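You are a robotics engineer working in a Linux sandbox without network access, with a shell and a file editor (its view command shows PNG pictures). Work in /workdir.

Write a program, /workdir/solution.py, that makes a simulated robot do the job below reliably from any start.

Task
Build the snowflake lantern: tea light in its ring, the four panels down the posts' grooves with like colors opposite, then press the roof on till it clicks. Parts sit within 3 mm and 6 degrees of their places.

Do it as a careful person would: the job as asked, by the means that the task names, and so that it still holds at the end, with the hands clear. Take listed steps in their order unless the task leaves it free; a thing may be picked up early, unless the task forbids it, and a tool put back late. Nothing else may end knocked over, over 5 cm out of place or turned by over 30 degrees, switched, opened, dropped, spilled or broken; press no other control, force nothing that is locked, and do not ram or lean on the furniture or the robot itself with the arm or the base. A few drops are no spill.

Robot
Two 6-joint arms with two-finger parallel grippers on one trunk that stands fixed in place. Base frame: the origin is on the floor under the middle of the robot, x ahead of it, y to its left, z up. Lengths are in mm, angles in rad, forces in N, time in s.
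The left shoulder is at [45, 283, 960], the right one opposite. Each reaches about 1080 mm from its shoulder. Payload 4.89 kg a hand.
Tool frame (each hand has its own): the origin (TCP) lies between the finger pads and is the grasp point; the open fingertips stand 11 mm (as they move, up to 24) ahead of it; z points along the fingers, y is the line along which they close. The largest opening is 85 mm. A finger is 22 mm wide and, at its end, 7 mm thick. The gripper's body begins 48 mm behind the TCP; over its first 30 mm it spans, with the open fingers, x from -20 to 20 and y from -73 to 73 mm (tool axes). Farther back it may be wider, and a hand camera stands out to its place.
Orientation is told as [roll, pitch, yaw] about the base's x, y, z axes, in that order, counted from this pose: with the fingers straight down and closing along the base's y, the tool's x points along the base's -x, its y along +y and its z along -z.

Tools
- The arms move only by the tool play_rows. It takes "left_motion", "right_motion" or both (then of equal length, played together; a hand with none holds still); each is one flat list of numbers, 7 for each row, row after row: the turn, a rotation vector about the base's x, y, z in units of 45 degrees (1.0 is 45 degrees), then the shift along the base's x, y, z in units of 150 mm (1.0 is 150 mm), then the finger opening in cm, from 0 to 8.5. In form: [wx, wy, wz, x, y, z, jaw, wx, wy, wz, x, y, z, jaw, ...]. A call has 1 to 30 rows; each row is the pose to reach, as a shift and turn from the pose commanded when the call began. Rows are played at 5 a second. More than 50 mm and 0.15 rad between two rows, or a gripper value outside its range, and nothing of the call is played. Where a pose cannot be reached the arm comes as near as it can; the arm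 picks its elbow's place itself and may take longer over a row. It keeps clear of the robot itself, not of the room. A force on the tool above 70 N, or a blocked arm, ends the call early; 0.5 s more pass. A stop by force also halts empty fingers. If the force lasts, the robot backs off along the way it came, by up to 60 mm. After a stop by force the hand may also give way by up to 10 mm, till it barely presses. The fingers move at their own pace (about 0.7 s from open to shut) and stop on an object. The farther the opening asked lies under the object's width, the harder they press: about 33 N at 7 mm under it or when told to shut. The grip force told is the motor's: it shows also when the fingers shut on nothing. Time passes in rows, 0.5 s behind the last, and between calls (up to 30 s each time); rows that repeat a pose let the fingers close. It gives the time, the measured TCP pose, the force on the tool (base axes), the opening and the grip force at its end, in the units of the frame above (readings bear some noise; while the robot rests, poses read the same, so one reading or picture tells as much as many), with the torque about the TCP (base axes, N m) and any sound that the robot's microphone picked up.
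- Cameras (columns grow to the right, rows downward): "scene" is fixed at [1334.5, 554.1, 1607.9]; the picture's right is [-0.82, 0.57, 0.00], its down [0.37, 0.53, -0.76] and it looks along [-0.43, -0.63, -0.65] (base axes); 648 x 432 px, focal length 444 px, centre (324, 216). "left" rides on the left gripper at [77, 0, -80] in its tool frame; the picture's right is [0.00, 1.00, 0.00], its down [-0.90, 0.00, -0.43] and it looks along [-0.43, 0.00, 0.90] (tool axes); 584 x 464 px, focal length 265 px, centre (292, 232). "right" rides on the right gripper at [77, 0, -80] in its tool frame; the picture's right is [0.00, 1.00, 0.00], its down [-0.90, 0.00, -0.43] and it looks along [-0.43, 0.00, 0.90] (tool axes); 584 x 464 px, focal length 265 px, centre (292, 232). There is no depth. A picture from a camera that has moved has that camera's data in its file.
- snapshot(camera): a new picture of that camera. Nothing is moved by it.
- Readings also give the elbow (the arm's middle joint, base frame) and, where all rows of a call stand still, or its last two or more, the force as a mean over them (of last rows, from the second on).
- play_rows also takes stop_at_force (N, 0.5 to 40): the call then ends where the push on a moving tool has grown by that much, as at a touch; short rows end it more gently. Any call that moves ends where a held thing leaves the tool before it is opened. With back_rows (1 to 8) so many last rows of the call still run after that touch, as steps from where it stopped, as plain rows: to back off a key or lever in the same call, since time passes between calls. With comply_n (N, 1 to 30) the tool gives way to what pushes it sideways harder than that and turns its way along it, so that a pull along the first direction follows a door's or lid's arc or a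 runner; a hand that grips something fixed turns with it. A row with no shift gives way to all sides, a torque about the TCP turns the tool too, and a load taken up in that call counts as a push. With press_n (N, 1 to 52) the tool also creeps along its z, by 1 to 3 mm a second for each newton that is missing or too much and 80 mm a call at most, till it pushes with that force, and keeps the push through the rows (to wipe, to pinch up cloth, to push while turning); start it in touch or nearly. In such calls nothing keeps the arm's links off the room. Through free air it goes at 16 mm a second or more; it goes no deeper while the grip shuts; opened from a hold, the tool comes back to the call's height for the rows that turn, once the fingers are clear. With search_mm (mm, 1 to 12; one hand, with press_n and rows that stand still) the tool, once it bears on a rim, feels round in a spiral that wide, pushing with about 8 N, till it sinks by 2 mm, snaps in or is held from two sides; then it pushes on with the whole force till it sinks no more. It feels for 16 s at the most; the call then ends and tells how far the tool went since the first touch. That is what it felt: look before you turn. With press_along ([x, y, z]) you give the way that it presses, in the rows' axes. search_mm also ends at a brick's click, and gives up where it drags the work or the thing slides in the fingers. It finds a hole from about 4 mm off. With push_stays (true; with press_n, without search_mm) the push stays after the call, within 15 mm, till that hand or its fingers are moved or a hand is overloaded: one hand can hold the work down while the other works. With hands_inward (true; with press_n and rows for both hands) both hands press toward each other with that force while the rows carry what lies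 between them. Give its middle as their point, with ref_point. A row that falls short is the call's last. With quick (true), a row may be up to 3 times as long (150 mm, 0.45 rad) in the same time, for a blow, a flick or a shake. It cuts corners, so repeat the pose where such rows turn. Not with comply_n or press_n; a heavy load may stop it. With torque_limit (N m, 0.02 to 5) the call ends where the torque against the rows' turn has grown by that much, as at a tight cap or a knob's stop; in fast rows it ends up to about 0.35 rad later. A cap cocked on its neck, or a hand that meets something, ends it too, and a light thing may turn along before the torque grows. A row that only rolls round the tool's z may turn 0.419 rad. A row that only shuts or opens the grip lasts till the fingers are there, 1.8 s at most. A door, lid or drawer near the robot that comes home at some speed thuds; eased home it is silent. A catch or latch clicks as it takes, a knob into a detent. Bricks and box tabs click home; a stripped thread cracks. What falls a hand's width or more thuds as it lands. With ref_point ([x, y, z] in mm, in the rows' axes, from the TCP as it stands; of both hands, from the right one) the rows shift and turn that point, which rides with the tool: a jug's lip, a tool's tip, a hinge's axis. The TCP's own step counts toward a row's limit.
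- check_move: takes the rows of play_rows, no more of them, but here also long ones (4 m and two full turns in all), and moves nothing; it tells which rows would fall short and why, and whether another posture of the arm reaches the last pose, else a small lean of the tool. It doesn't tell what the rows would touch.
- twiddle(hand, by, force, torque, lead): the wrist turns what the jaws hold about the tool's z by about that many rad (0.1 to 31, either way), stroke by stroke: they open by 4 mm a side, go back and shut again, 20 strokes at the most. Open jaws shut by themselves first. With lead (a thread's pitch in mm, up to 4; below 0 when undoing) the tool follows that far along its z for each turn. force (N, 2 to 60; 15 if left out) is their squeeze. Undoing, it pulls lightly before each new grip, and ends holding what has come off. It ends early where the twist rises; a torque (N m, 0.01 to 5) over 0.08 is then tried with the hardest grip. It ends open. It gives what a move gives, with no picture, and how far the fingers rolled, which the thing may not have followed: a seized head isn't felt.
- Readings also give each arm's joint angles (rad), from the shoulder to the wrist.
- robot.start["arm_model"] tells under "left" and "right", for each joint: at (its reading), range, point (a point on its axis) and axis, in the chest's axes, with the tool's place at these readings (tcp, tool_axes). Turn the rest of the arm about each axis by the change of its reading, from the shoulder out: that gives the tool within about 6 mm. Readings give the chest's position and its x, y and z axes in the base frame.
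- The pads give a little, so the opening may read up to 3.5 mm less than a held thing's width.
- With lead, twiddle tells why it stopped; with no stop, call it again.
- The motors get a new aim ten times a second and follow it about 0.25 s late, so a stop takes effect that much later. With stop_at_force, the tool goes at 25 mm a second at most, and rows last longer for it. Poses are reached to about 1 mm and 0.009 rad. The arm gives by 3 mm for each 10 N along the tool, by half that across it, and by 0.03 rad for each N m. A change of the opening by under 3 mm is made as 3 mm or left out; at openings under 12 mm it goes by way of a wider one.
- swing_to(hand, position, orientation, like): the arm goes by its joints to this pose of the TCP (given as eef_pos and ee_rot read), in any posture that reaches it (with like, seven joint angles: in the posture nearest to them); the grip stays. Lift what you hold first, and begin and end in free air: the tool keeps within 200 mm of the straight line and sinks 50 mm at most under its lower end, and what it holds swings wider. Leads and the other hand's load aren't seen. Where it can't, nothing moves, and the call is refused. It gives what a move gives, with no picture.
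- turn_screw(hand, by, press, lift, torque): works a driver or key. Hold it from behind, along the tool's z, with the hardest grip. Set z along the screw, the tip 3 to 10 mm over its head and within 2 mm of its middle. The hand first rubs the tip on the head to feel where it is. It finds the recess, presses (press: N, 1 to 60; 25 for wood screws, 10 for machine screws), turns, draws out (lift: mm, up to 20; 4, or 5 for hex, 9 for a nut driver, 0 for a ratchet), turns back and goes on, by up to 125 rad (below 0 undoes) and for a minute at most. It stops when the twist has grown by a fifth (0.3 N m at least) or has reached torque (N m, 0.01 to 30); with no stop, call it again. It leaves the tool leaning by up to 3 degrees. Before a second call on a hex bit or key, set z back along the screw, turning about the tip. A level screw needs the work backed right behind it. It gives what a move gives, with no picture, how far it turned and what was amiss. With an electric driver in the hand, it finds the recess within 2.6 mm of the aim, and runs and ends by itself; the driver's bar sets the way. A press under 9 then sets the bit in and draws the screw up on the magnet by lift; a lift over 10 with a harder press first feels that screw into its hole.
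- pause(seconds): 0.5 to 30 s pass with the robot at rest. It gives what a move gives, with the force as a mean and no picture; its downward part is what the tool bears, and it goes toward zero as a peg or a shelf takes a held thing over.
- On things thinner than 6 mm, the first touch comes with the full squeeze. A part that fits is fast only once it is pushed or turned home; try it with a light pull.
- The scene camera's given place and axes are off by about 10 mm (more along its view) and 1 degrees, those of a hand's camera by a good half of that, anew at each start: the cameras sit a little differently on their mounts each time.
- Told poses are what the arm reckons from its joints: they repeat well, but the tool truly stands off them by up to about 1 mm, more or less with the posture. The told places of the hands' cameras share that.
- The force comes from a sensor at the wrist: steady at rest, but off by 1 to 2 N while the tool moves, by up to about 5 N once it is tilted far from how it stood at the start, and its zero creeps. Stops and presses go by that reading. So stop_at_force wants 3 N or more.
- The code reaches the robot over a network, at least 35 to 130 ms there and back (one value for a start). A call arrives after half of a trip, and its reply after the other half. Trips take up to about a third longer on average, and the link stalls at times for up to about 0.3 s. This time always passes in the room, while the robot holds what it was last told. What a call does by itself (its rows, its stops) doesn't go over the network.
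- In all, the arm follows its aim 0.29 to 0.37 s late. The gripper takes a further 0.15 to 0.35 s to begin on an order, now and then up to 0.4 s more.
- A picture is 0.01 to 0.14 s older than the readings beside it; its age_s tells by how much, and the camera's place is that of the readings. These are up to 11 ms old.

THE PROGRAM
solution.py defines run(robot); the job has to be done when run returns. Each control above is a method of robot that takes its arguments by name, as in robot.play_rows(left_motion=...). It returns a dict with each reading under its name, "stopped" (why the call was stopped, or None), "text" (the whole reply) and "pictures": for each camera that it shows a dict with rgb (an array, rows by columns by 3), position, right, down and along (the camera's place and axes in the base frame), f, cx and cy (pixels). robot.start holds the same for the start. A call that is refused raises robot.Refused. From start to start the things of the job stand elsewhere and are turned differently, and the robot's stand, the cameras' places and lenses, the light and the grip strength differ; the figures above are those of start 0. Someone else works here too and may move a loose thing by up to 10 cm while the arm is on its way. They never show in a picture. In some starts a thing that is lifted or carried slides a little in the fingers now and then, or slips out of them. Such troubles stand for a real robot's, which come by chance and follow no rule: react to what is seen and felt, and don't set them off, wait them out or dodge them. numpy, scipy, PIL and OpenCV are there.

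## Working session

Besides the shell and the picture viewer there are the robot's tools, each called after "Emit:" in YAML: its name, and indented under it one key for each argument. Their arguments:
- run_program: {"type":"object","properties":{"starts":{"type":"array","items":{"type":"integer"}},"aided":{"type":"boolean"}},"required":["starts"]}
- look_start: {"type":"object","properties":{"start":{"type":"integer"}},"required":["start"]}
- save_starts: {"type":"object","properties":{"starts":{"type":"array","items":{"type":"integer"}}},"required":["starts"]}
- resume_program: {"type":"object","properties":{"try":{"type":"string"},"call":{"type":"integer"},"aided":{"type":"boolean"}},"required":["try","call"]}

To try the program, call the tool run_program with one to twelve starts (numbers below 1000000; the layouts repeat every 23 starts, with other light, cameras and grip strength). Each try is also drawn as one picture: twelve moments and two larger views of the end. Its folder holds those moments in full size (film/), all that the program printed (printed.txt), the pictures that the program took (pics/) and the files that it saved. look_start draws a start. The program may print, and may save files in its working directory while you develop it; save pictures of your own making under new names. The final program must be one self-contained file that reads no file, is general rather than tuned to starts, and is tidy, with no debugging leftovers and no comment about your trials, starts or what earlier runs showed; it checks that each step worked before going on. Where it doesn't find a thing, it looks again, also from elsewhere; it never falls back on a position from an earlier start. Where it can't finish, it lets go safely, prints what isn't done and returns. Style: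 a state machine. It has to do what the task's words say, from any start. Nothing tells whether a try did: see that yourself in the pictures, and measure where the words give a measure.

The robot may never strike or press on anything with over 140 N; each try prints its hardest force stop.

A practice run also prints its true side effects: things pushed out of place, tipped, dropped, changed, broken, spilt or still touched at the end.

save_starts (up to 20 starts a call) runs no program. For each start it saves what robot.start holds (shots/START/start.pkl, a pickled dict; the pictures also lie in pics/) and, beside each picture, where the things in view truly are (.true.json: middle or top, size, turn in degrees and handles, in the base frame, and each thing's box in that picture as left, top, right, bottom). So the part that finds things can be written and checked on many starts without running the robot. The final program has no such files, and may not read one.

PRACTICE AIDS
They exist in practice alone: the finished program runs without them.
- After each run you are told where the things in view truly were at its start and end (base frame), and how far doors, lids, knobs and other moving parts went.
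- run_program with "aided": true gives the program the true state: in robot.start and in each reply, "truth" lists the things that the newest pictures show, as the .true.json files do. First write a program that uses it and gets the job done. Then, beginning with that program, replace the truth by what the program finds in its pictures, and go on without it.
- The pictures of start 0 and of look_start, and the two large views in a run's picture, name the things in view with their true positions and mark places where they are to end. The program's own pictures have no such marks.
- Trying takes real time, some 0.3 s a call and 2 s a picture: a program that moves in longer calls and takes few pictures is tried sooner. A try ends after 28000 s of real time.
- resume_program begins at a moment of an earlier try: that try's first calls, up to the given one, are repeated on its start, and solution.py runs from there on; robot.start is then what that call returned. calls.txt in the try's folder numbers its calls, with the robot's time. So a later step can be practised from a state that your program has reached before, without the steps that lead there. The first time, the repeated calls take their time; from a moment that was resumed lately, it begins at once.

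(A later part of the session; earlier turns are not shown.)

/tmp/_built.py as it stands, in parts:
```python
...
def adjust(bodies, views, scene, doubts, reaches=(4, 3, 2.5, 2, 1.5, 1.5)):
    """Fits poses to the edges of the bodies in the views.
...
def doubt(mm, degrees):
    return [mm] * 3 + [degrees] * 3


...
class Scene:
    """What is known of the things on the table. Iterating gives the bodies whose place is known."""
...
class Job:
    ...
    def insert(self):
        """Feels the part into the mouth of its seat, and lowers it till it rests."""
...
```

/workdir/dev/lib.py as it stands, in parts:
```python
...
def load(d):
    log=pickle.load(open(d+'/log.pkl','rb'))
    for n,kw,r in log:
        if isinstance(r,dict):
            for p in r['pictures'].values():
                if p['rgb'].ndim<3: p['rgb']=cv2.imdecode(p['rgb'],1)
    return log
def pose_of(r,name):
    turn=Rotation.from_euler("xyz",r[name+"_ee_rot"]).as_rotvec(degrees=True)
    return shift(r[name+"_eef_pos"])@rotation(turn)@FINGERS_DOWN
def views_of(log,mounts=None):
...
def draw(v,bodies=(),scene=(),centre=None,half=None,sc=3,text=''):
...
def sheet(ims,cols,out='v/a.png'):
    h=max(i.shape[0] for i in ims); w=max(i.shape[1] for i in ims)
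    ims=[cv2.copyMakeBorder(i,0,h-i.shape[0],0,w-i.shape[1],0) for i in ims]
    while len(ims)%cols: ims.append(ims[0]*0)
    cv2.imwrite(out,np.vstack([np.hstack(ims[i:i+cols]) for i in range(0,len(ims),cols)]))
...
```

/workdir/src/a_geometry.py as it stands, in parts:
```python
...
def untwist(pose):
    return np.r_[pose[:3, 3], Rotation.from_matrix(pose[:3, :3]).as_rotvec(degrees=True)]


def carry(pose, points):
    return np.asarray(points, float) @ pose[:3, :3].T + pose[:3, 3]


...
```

Emit:
run_program:
  starts: [17,3,0,22]

```text
start 17: the program ran to its end; ended at 229 s after 164 calls; force stops 0; side effects: none; picture: runs/010_start17/film.png
truly, at the start (base frame, mm): battery tea light middle [800.0, -253.0, 826.0], turned 81.0 degrees; red lantern panel middle [694.0, 72.0, 856.0], turned -90.0 degrees; green lantern panel middle [782.0, 72.0, 856.0], turned -90.0 degrees; red lantern panel middle [782.0, -36.0, 856.0], turned -90.0 degrees; green lantern panel middle [694.0, -36.0, 856.0], turned -90.0 degrees; lantern roof middle [679.0, -328.0, 837.0], turned 37.0 degrees; lantern base middle [738.0, -150.0, 862.0], turned -90.0 degrees; lantern project board middle [738.0, -150.0, 812.0], turned -90.0 degrees
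truly, at the end (base frame, mm): battery tea light middle [739.0, -150.0, 838.0], turned 112.0 degrees; red lantern panel middle [652.0, 76.0, 815.0], turned -92.0 degrees; green lantern panel middle [786.0, 72.0, 856.0], turned -90.0 degrees; red lantern panel middle [786.0, -36.0, 856.0], turned -90.0 degrees; green lantern panel middle [698.0, -36.0, 856.0], turned -90.0 degrees; lantern roof middle [679.0, -328.0, 837.0], turned 37.0 degrees; lantern base middle [739.0, -151.0, 862.0], turned -90.0 degrees
Not built in: panel, panel, panel, panel, roof
t=229 calls=165 {'find': 0, 'approach': 2, 'back_off': 8, 'lost': 0, 'put_down': 0}

start 3: the program ran to its end; ended at 300 s after 201 calls; force stops 0; side effects: none; picture: runs/010_start3/film.png
truly, at the start (base frame, mm): battery tea light middle [892.0, -139.0, 824.0], turned 74.0 degrees; red lantern panel middle [744.0, 172.0, 856.0], turned -90.0 degrees; green lantern panel middle [832.0, 172.0, 856.0], turned -90.0 degrees; red lantern panel middle [832.0, 64.0, 856.0], turned -90.0 degrees; green lantern panel middle [744.0, 64.0, 856.0], turned -90.0 degrees; lantern roof middle [843.0, -265.0, 837.0], turned -81.0 degrees; lantern base middle [788.0, -50.0, 862.0], turned -90.0 degrees
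truly, at the end (base frame, mm): battery tea light middle [788.0, -50.0, 838.0], turned 87.0 degrees; red lantern panel middle [829.0, -51.0, 868.0], turned -90.0 degrees; green lantern panel middle [784.0, 174.0, 826.0], turned -90.0 degrees; red lantern panel middle [831.0, 64.0, 856.0], turned -90.0 degrees; green lantern panel middle [743.0, 64.0, 856.0], turned -90.0 degrees; lantern roof middle [843.0, -265.0, 837.0], turned -80.0 degrees
Not built in: panel, panel, panel, roof
t=300 calls=202 {'find': 0, 'approach': 4, 'back_off': 7, 'lost': 0, 'put_down': 1}

start 0: the program ran to its end; ended at 221 s after 163 calls; force stops 0; side effects: none; picture: runs/010_start0/film.png
truly, at the start (base frame, mm): battery tea light middle [728.0, -29.0, 822.0], turned 88.0 degrees; red lantern panel middle [794.0, 222.0, 856.0], turned -90.0 degrees; green lantern panel middle [882.0, 222.0, 856.0], turned -90.0 degrees; red lantern panel middle [882.0, 114.0, 856.0], turned -90.0 degrees; green lantern panel middle [794.0, 114.0, 856.0], turned -90.0 degrees; lantern roof middle [938.0, -254.0, 836.0], turned -39.0 degrees; lantern base middle [838.0, 0.0, 862.0], turned -90.0 degrees
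truly, at the end (base frame, mm): battery tea light middle [838.0, -1.0, 838.0], turned 83.0 degrees; red lantern panel middle [798.0, 222.0, 856.0], turned -90.0 degrees; green lantern panel middle [882.0, 222.0, 856.0], turned -90.0 degrees; red lantern panel middle [882.0, 114.0, 856.0], turned -90.0 degrees; green lantern panel middle [794.0, 114.0, 856.0], turned -90.0 degrees; lantern roof middle [939.0, -254.0, 836.0], turned -39.0 degrees
Not built in: panel, panel, panel, panel, roof
t=221 calls=164 {'find': 0, 'approach': 2, 'back_off': 7, 'lost': 0, 'put_down': 0}

start 22: the program ran to its end; ended at 278 s after 194 calls; force stops 0; side effects: none; picture: runs/010_start22/film.png
truly, at the start (base frame, mm): battery tea light middle [943.0, 186.0, 824.0], turned 158.0 degrees; red lantern panel middle [794.0, 272.0, 856.0], turned -90.0 degrees; green lantern panel middle [882.0, 272.0, 856.0], turned -90.0 degrees; red lantern panel middle [882.0, 164.0, 856.0], turned -90.0 degrees; green lantern panel middle [794.0, 164.0, 856.0], turned -90.0 degrees; lantern roof middle [869.0, -99.0, 837.0], turned 93.0 degrees; lantern base middle [838.0, 50.0, 862.0], turned -90.0 degrees
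truly, at the end (base frame, mm): battery tea light middle [838.0, 51.0, 838.0], turned 175.0 degrees; red lantern panel middle [794.0, 272.0, 856.0], turned -90.0 degrees; green lantern panel middle [887.0, 273.0, 856.0], turned -90.0 degrees; red lantern panel middle [882.0, 164.0, 856.0], turned -90.0 degrees; green lantern panel middle [794.0, 164.0, 856.0], turned -90.0 degrees; lantern roof middle [869.0, -99.0, 837.0], turned 93.0 degrees
Not built in: panel, panel, panel, panel, roof
t=278 calls=195 {'find': 0, 'approach': 3, 'back_off': 8, 'lost': 0, 'put_down': 1}
```

```bash
cd /workdir && for s in 17 0; do echo == $s; cut -c1-170 runs/010_start$s/trace.txt | sed -n '/^APPROACH/,$p' | head -50; done
```

```text
== 17
APPROACH #20 t=48 tea light
      conf tea light True ['0.99/88']
   plan right c0.4 lean0 final [0. 0.] (array([ 800.1, -252.9,  809.2]), 0)
GRASP #22 t=53 tea light
   width 36.4 force [ 0.2 -0.1  0.5]
TRANSPORT #26 t=60 tea light
   eye [ -0.5 265.8 156.5] w 36.4
ALIGN #29 t=69 tea light
      conf tea light True ['0.73/51', '0.97/60']
   measure True hold-plan [ 0.3  0.  -0.3 -0.7  0.6 -0.1] base [ 738.1 -149.7   -0.1]
   steer True [-0.4 -0.5 99.1 -0.2  0.3 -0.4]
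      conf tea light True ['0.85/52', '0.97/59']
   measure True hold-plan [-0.2  0.3 -0.6 -0.6  0.5 -0.1] base [ 738.  -149.7   -0.1]
   steer True [ 0.8 -0.6 10.9  0.  -0.5 -0.4]
INSERT #43 t=81 tea light
     [call 43] stopped in row 11 (right hand): the force on the tool changed by as much as was asked; the | None
   lower 11.0 True h=16.7 [-0.8  0.1  0.1]
BACK_OFF #44 t=84 tea light
ALIGN #45 t=85 tea light
      conf tea light True ['0.84/44', '0.98/59']
   measure True hold-plan [-0.1  0.2 -0.1 -0.6  0.6 -0.1] base [ 737.9 -149.7   -0. ]
   steer True [-0.1  0.2 11.  -0.3 -0.2  0. ]
      conf tea light True ['0.71/49', '0.93/61']
   measure True hold-plan [-0.2  0.5 -0.6 -0.6  0.6 -0.1] base [ 737.9 -149.7   -0. ]
   steer True [ 0.3  0.2 10.1  0.1 -0.3  0.1]
INSERT #57 t=93 tea light
     [call 57] stopped in row 14 (right hand): the force on the tool changed by as much as was asked; the | None
   lower 11.0 True h=13.2 [0.3 0.4 0.7]
RELEASE #58 t=97 tea light
      conf tea light True ['0.72/87', '0.93/89']
   seat True [ 0.4  0.2  0.9 -0.7  0.5  0.1]
CHOOSE #63 t=105 tea light
APPROACH #64 t=108 panel
      conf panel True ['1.00/33']
   plan right c0.5 lean0 final [41. -0.] (array([697.7,  73.3, 811.2]), 3)
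GRASP #66 t=114 panel
   width 2.0 force [-1.1  0.5  0.6]
TRANSPORT #70 t=120 panel
   eye [-245.3    0.4  198.1] w 2.0
ALIGN #73 t=132 panel
      conf panel True ['1.00/88', '0.81/31']
   measure True hold-plan [-2.   1.8 -1.8  0.9 -0.2 -4.4] base [ 738.9 -149.7   -0.3]
   steer True [-0.1  0.  99.4  0.1 -0.1  0.1]
      conf panel True ['0.95/88', '0.84/31']
   measure True hold-plan [-1.5  2.8 -2.1  0.7 -0.5 -5.6] base [ 739.1 -149.6   -0.2]
   steer True [ -0.    0.1 100.   -0.1   0.1  -0.1]
INSERT #83 t=139 panel
     [call 83] stopped in row 10 (right hand): the force on the tool changed by as much as was asked; the | None
   lower 100.0 True h=106.9 [0.4 0.1 1.2]
BACK_OFF #84 t=142 panel
== 0
APPROACH #20 t=47 tea light
      conf tea light True ['0.93/87']
   plan left c1.7 lean5 final [0. 0.] (array([732.8, -28.5, 807.4]), 20)
GRASP #22 t=54 tea light
   width 36.9 force [ 1.4 -0.2  0.8]
TRANSPORT #26 t=60 tea light
   eye [  -0.6 -238.    93.4] w 36.9
ALIGN #29 t=68 tea light
      conf tea light True ['0.89/63', '0.71/45']
   measure True hold-plan [ 0.4  0.3 -1.2 -0.   0.3  0.4] base [837.8   0.2   0. ]
   steer True [  0.2   0.1 100.   -0.    0.5   0.1]
      conf tea light True ['0.87/68', '0.77/43']
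   measure True hold-plan [ 0.4  0.5 -0.9 -0.2  0.2  0.4] base [837.8   0.3  -0. ]
   steer True [-0.  -0.  10.3  0.1 -0.2 -0.3]
INSERT #35 t=73 tea light
   lower 11.0 False h=12.2 [0.4 0.  2.7]
     [call 36] stopped in row 5 (left hand): the force on the tool changed by as much as was asked; the c | None
   lower 6.3 True h=12.2 [ 1.  -0.1  1.6]
RELEASE #37 t=78 tea light
      conf tea light True ['0.88/88', '0.76/86']
   seat True [ 0.1  0.   1.   0.9 -0.6  0. ]
CHOOSE #42 t=86 tea light
APPROACH #43 t=90 panel
      conf panel True ['1.00/44']
   plan left c5.2 lean35 final [41. -0.] (array([795.5, 220.6, 811. ]), 2)
GRASP #45 t=96 panel
   width 2.1 force [3.5 0.3 0.4]
TRANSPORT #49 t=102 panel
   eye [-197.7    0.3  182.8] w 2.1
ALIGN #52 t=110 panel
      conf panel True ['1.00/24', '0.89/84']
   measure True hold-plan [ 0.7 -0.8 -0.8 -0.  -0.2  2.3] base [837.3   0.3   0.1]
   steer True [-0.2 -0.7 99.5 -0.2  0.3  0.1]
      conf panel True ['1.00/24', '0.94/84']
   measure True hold-plan [ 1.1 -1.  -0.3 -0.  -0.6  2.6] base [837.3   0.5   0.1]
   steer True [ 0.  -0.1 99.7  0.   0.2  0.3]
INSERT #65 t=120 panel
     [call 65] stopped in row 10 (left hand): the force on the tool changed by as much as was asked; the  | None
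   lower 100.0 True h=107.2 [ 1.5 -0.6  1.2]
BACK_OFF #66 t=122 panel
ALIGN #67 t=124 panel
      conf panel True ['1.00/24', '0.95/83']
   measure True hold-plan [ 1.1 -0.6 -0.7  0.1 -0.7  2.6] base [837.2   0.5   0. ]
   steer True [-0.1  0.1 99.2  0.5 -0.1  0.2]
      conf panel True ['1.00/24', '0.98/83']
   measure True hold-plan [ 1.1 -0.6 -0.5 -0.  -0.5  2.5] base [837.1   0.5   0.1]
   steer True [-0.   0.3 99.8  0.4  0.1  0.1]
INSERT #78 t=131 panel
     [call 78] stopped in row 10 (left hand): the force on the tool changed by as much as was asked; the  | None
   lower 100.0 True h=107.1 [ 1.9 -0.2  1.5]
```

```bash
cd /workdir && cat >> dev/lib.py <<'E'
def replay(d):
    log=load(d); marks=pickle.load(open(d+'/marks.pkl','rb'))
    mounts=[m for m in marks if m[1]=='calibrate'][0][2]['mounts']
    return log,marks,views_of(log,mounts)
def scene_at(m):
    S=Scene(); S.base.pose=m['base']; S.board.pose=m['board']
    for p,q in zip(S.parts,m['parts']): p.pose=q
    for p,c in zip(S.panels,m['colours']): p.colour=c
    return S
E
python3 - <<'E'
import sys; sys.path.insert(0,'dev')
from lib import *
ims=[]
for d,k in (('runs/010_start17',5),('runs/010_start0',3)):
    log,marks,vs=replay(d)
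    i,_,m=[x for x in marks if x[1]=='measure'][k]
    S=scene_at(m); part=S.parts[m['part']]
    V=[v for v in vs if v.i<i][-2:]
    adjust([S.base],V,S,{v:doubt(1,.2) for v in V})
    for v in V: ims.append(draw(v,[S.base,part],S,carry(part.pose,[0,0,30]),150,3,str(v.i)+v.cam))
sheet(ims,2)
E
```

```text
(no output)
```

View /workdir/v/a.png

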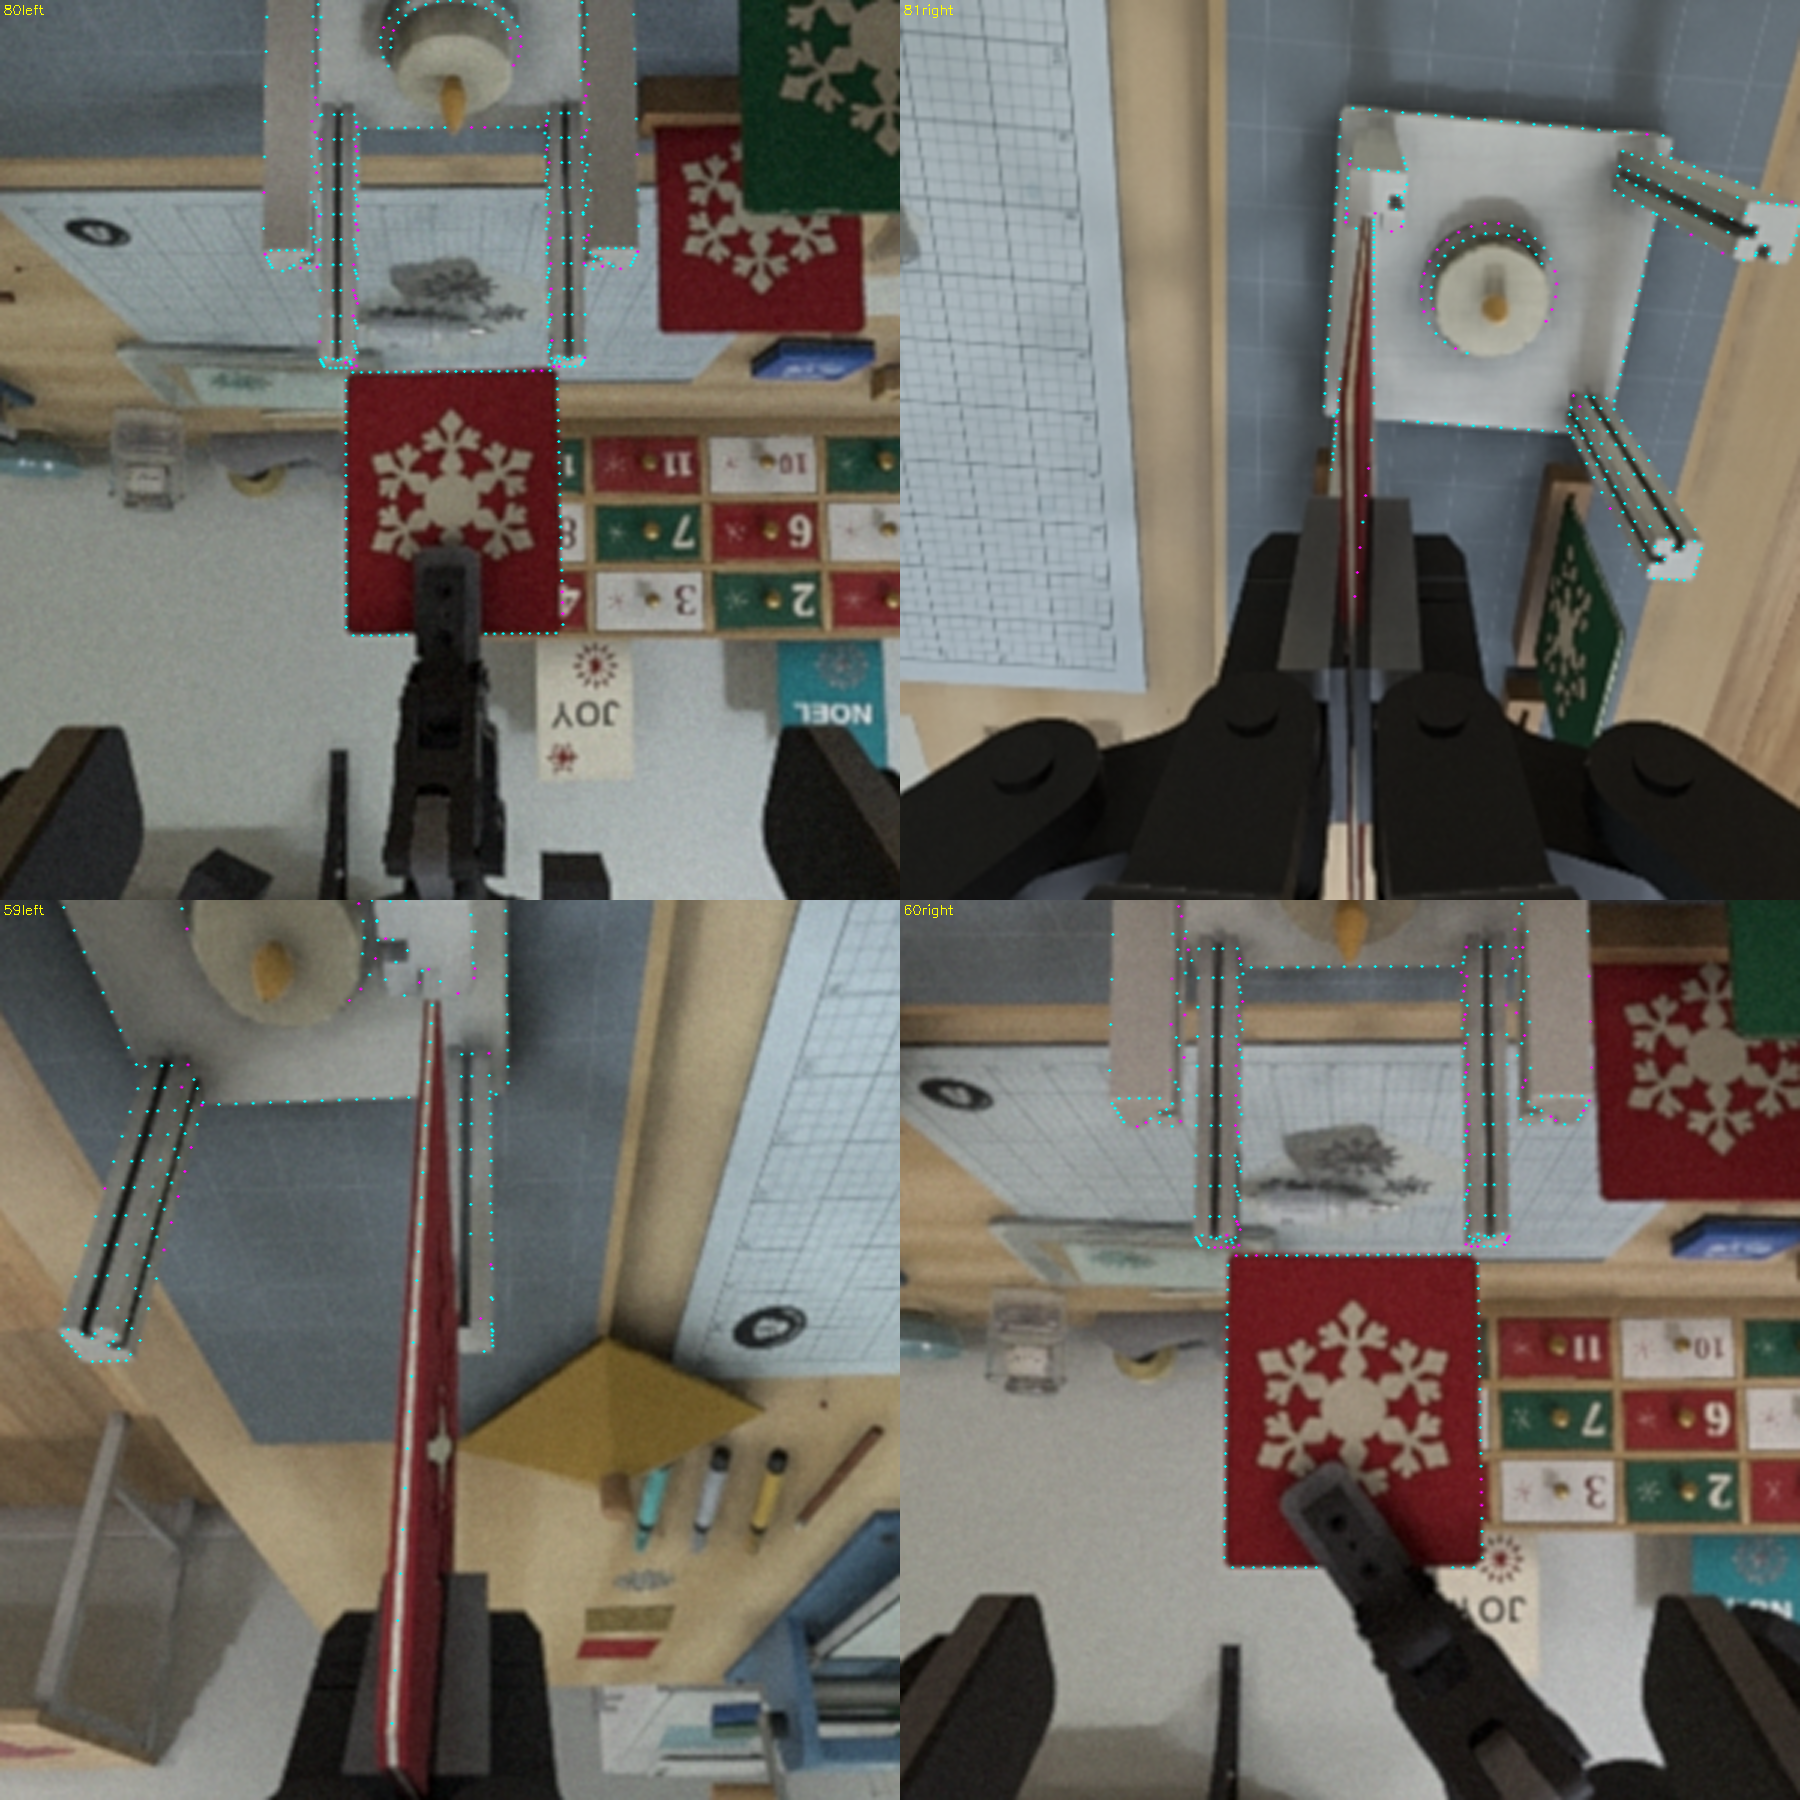

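```bash
cd /workdir && python3 - <<'E'
import sys; sys.path.insert(0,'dev')
from lib import *
for d,rng in (('runs/010_start17',range(31,44)),('runs/010_start0',range(54,79))):
    log=load(d); last=None
    for i,(n,kw,r) in enumerate(log):
        if n=='play_rows' and i in rng:
            a=[k for k in kw if 'motion' in k][0][:-7]; row=np.array(kw[a+'_motion']).reshape(-1,7)
            P,Q=pose_of(last,a),pose_of(r,a)
            print(i,len(row),'cmd',row[-1,3:6]*150,row[-1,:3]*45,'got',Q[:3,3]-P[:3,3],untwist(Q@inv(P))[3:],'dq',((np.array(r[a+'_joint angles'])-last[a+'_joint angles'])*1000).round().astype(int)[[0,1,3,4,5,6]])
        if isinstance(r,dict) and 'left_eef_pos' in r: last=r
E
```

```text
31 2 cmd [ -0.28  -0.43 -15.68] [ 0.79 -0.28  0.4 ] got [  0.    0.1 -15.2] [ 0.46 -0.12  0.52] dq [ -2   9  28  39  -9 -13]
32 1 cmd [-0.28 -0.53 -0.48] [ 0.33 -0.16 -0.11] got [-0.2 -1.3 -1.2] [ 0.46 -0.51  0.  ] dq [-5 -7 17 21 -5 -3]
33 1 cmd [-0.08  0.77  0.72] [-0.12  0.35 -0.11] got [-0.2  1.4  1.3] [ 0.06  0.52 -0.06] dq [  1   4 -12 -18  -2   2]
34 1 cmd [ 0.12 -0.63 -0.58] [-0.18 -0.16 -0.06] got [-0.1  0.   0. ] [ 0. -0. -0.] dq [ 0  0  0  2 -1  0]
35 1 cmd [ 0.22 -0.63 -0.58] [-0.18 -0.16 -0.06] got [ 0.2 -1.1 -1.2] [-0.52  0.   -0.46] dq [ 2  1  0 -2  8 10]
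38 8 cmd [  0.43   0.5  -88.06] [ 0.22 -0.12  0.4 ] got [  0.3   0.2 -88.8] [ 0.06 -0.52  0.52] dq [  0  82 108 201   4  -9]
39 1 cmd [0.13 0.3  0.74] [ 0.17  0.39 -0.11] got [ 0.  -0.2  0.9] [0.46 0.52 0.  ] dq [ -3   0  -5 -12 -11  -3]
40 1 cmd [ 0.13  0.5  -0.16] [-0.29 -0.12 -0.11] got [ 0.2  1.4 -0.2] [-0.52 -0.    0.  ] dq [ 5  4 -5 -6  7  5]
41 1 cmd [-0.07 -0.9   0.04] [ 0.22 -0.12 -0.11] got [-0.4 -1.2  0. ] [-0.  0. -0.] dq [-2  0  2  2  0 -2]
42 1 cmd [0.33 0.3  0.04] [ 0.22 -0.12 -0.11] got [1.1 0.  0.2] [ 0.51 -0.57 -0.51] dq [-3 -4  8 18 -7  6]
43 14 cmd [  0.     0.   -11.17] [-0. -0.  0.] got [-0.3  0.4 -5.5] [ 0.    0.06 -0.  ] dq [1 6 6 8 0 0]
54 2 cmd [ -0.29  -0.28 -15.34] [ 0.22  0.07 -2.03] got [  0.1  -0.1 -14.8] [ 0.06 -0.05 -1.86] dq [  0  19  -5 -10  -4 -42]
55 1 cmd [-0.39 -0.18 -0.54] [ 0.17  0.12 -0.17] got [-0.1 -0.8 -0.3] [ 0.63 -0.03 -0.52] dq [  3  11 -23 -21  11  -5]
56 1 cmd [-0.29  0.62 -0.24] [-0.46  0.14  0.35] got [-1.   0.9 -0.6] [-0.5   0.35  0.46] dq [-3 -9 20 12 -7  7]
57 1 cmd [ 0.71 -0.28  0.36] [ 0.04 -0.2  -0.11] got [ 0.9 -0.8  0.4] [-0. -0.  0.] dq [ 2  5 -9 -3  0  0]
58 1 cmd [-0.19  0.52 -0.04] [ 0.04 -0.2  -0.11] got [ 0.2  0.8 -0.2] [-0.3  -0.41  0.01] dq [-2 -8 19 17 -6 -2]
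61 1 cmd [-0.76 -0.02 -0.39] [-0.02  0.18 -0.54] got [-0.4  0.5 -0.3] [ 0.    0.05 -0.55] dq [ -2   1  -4 -10   0 -12]
62 1 cmd [-0.36 -0.52 -0.09] [-0.03  0.13  0.01] got [-0.6 -1.   0.6] [0.3  0.27 0.09] dq [  2   7 -19 -16   4   3]
63 1 cmd [ 0.24  0.48 -0.69] [-0.32 -0.13 -0.08] got [-0.2  0.2 -1.6] [-0.24 -0.27 -0.6 ] dq [  0  -1  11   9  -4 -12]
64 1 cmd [0.44 0.28 0.91] [-0.08  0.14  0.53] got [0.6 0.6 0.9] [-0.28  0.15  0.82] dq [-2 -7 15 14 -5 16]
65 14 cmd [  0.     0.   -10.99] [-0.  0.  0.] got [-0.2  0.1 -3.8] [-0.06  0.    0.  ] dq [ 0 -4 16 14 -2  0]
66 2 cmd [0.   0.   5.81] [-0. -0. -0.] got [0.2 0.1 5.5] [ 0.06 -0.   -0.  ] dq [  0   4 -21 -20   2   0]
69 1 cmd [ 0.12 -0.48 -1.27] [ 0.16 -0.08 -0.24] got [-0.5 -1.  -0.8] [ 0.    0.   -0.52] dq [ 0  3 -7 -7  0 -9]
70 1 cmd [ 0.62  0.52 -0.47] [ 0.16 -0.08  0.28] got [ 0.4  1.  -1.1] [ 0.39 -0.25  0.51] dq [ 2 -7 18 20  9 11]
71 1 cmd [ 0.22 -0.48  0.63] [-0.23  0.17 -0.24] got [ 0.8 -0.6  1.3] [-0.39  0.16 -0.44] dq [ -2  14 -30 -25  -9 -13]
72 1 cmd [-0.58  0.12 -0.67] [0.16 0.01 0.21] got [ 0.1 -0.1 -1.2] [0.25 0.5  0.43] dq [ 0  2 -3 -3  4 13]
75 1 cmd [-0.65  0.01  0.32] [ 0.07 -0.41 -0.16] got [-0.8  0.6 -0.1] [ 0.14 -0.75  0.07] dq [  2 -16  33  29   5   0]
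76 1 cmd [ 0.15 -0.59  0.42] [-0.07  0.35 -0.23] got [-0.8 -1.1  0.9] [-0.    0.   -0.52] dq [  0   4 -13 -15   0 -11]
77 1 cmd [ 0.95  0.51 -0.48] [-0.07  0.35  0.28] got [ 1.3  0.6 -0.4] [-0.14  0.75  0.38] dq [ -2  12 -24 -18  -5   9]
78 14 cmd [  0.     0.   -11.08] [-0.  0.  0.] got [-0.2  0.  -4. ] [-0.11  0.    0.06] dq [ 0 -4 21 16 -2  2]
```

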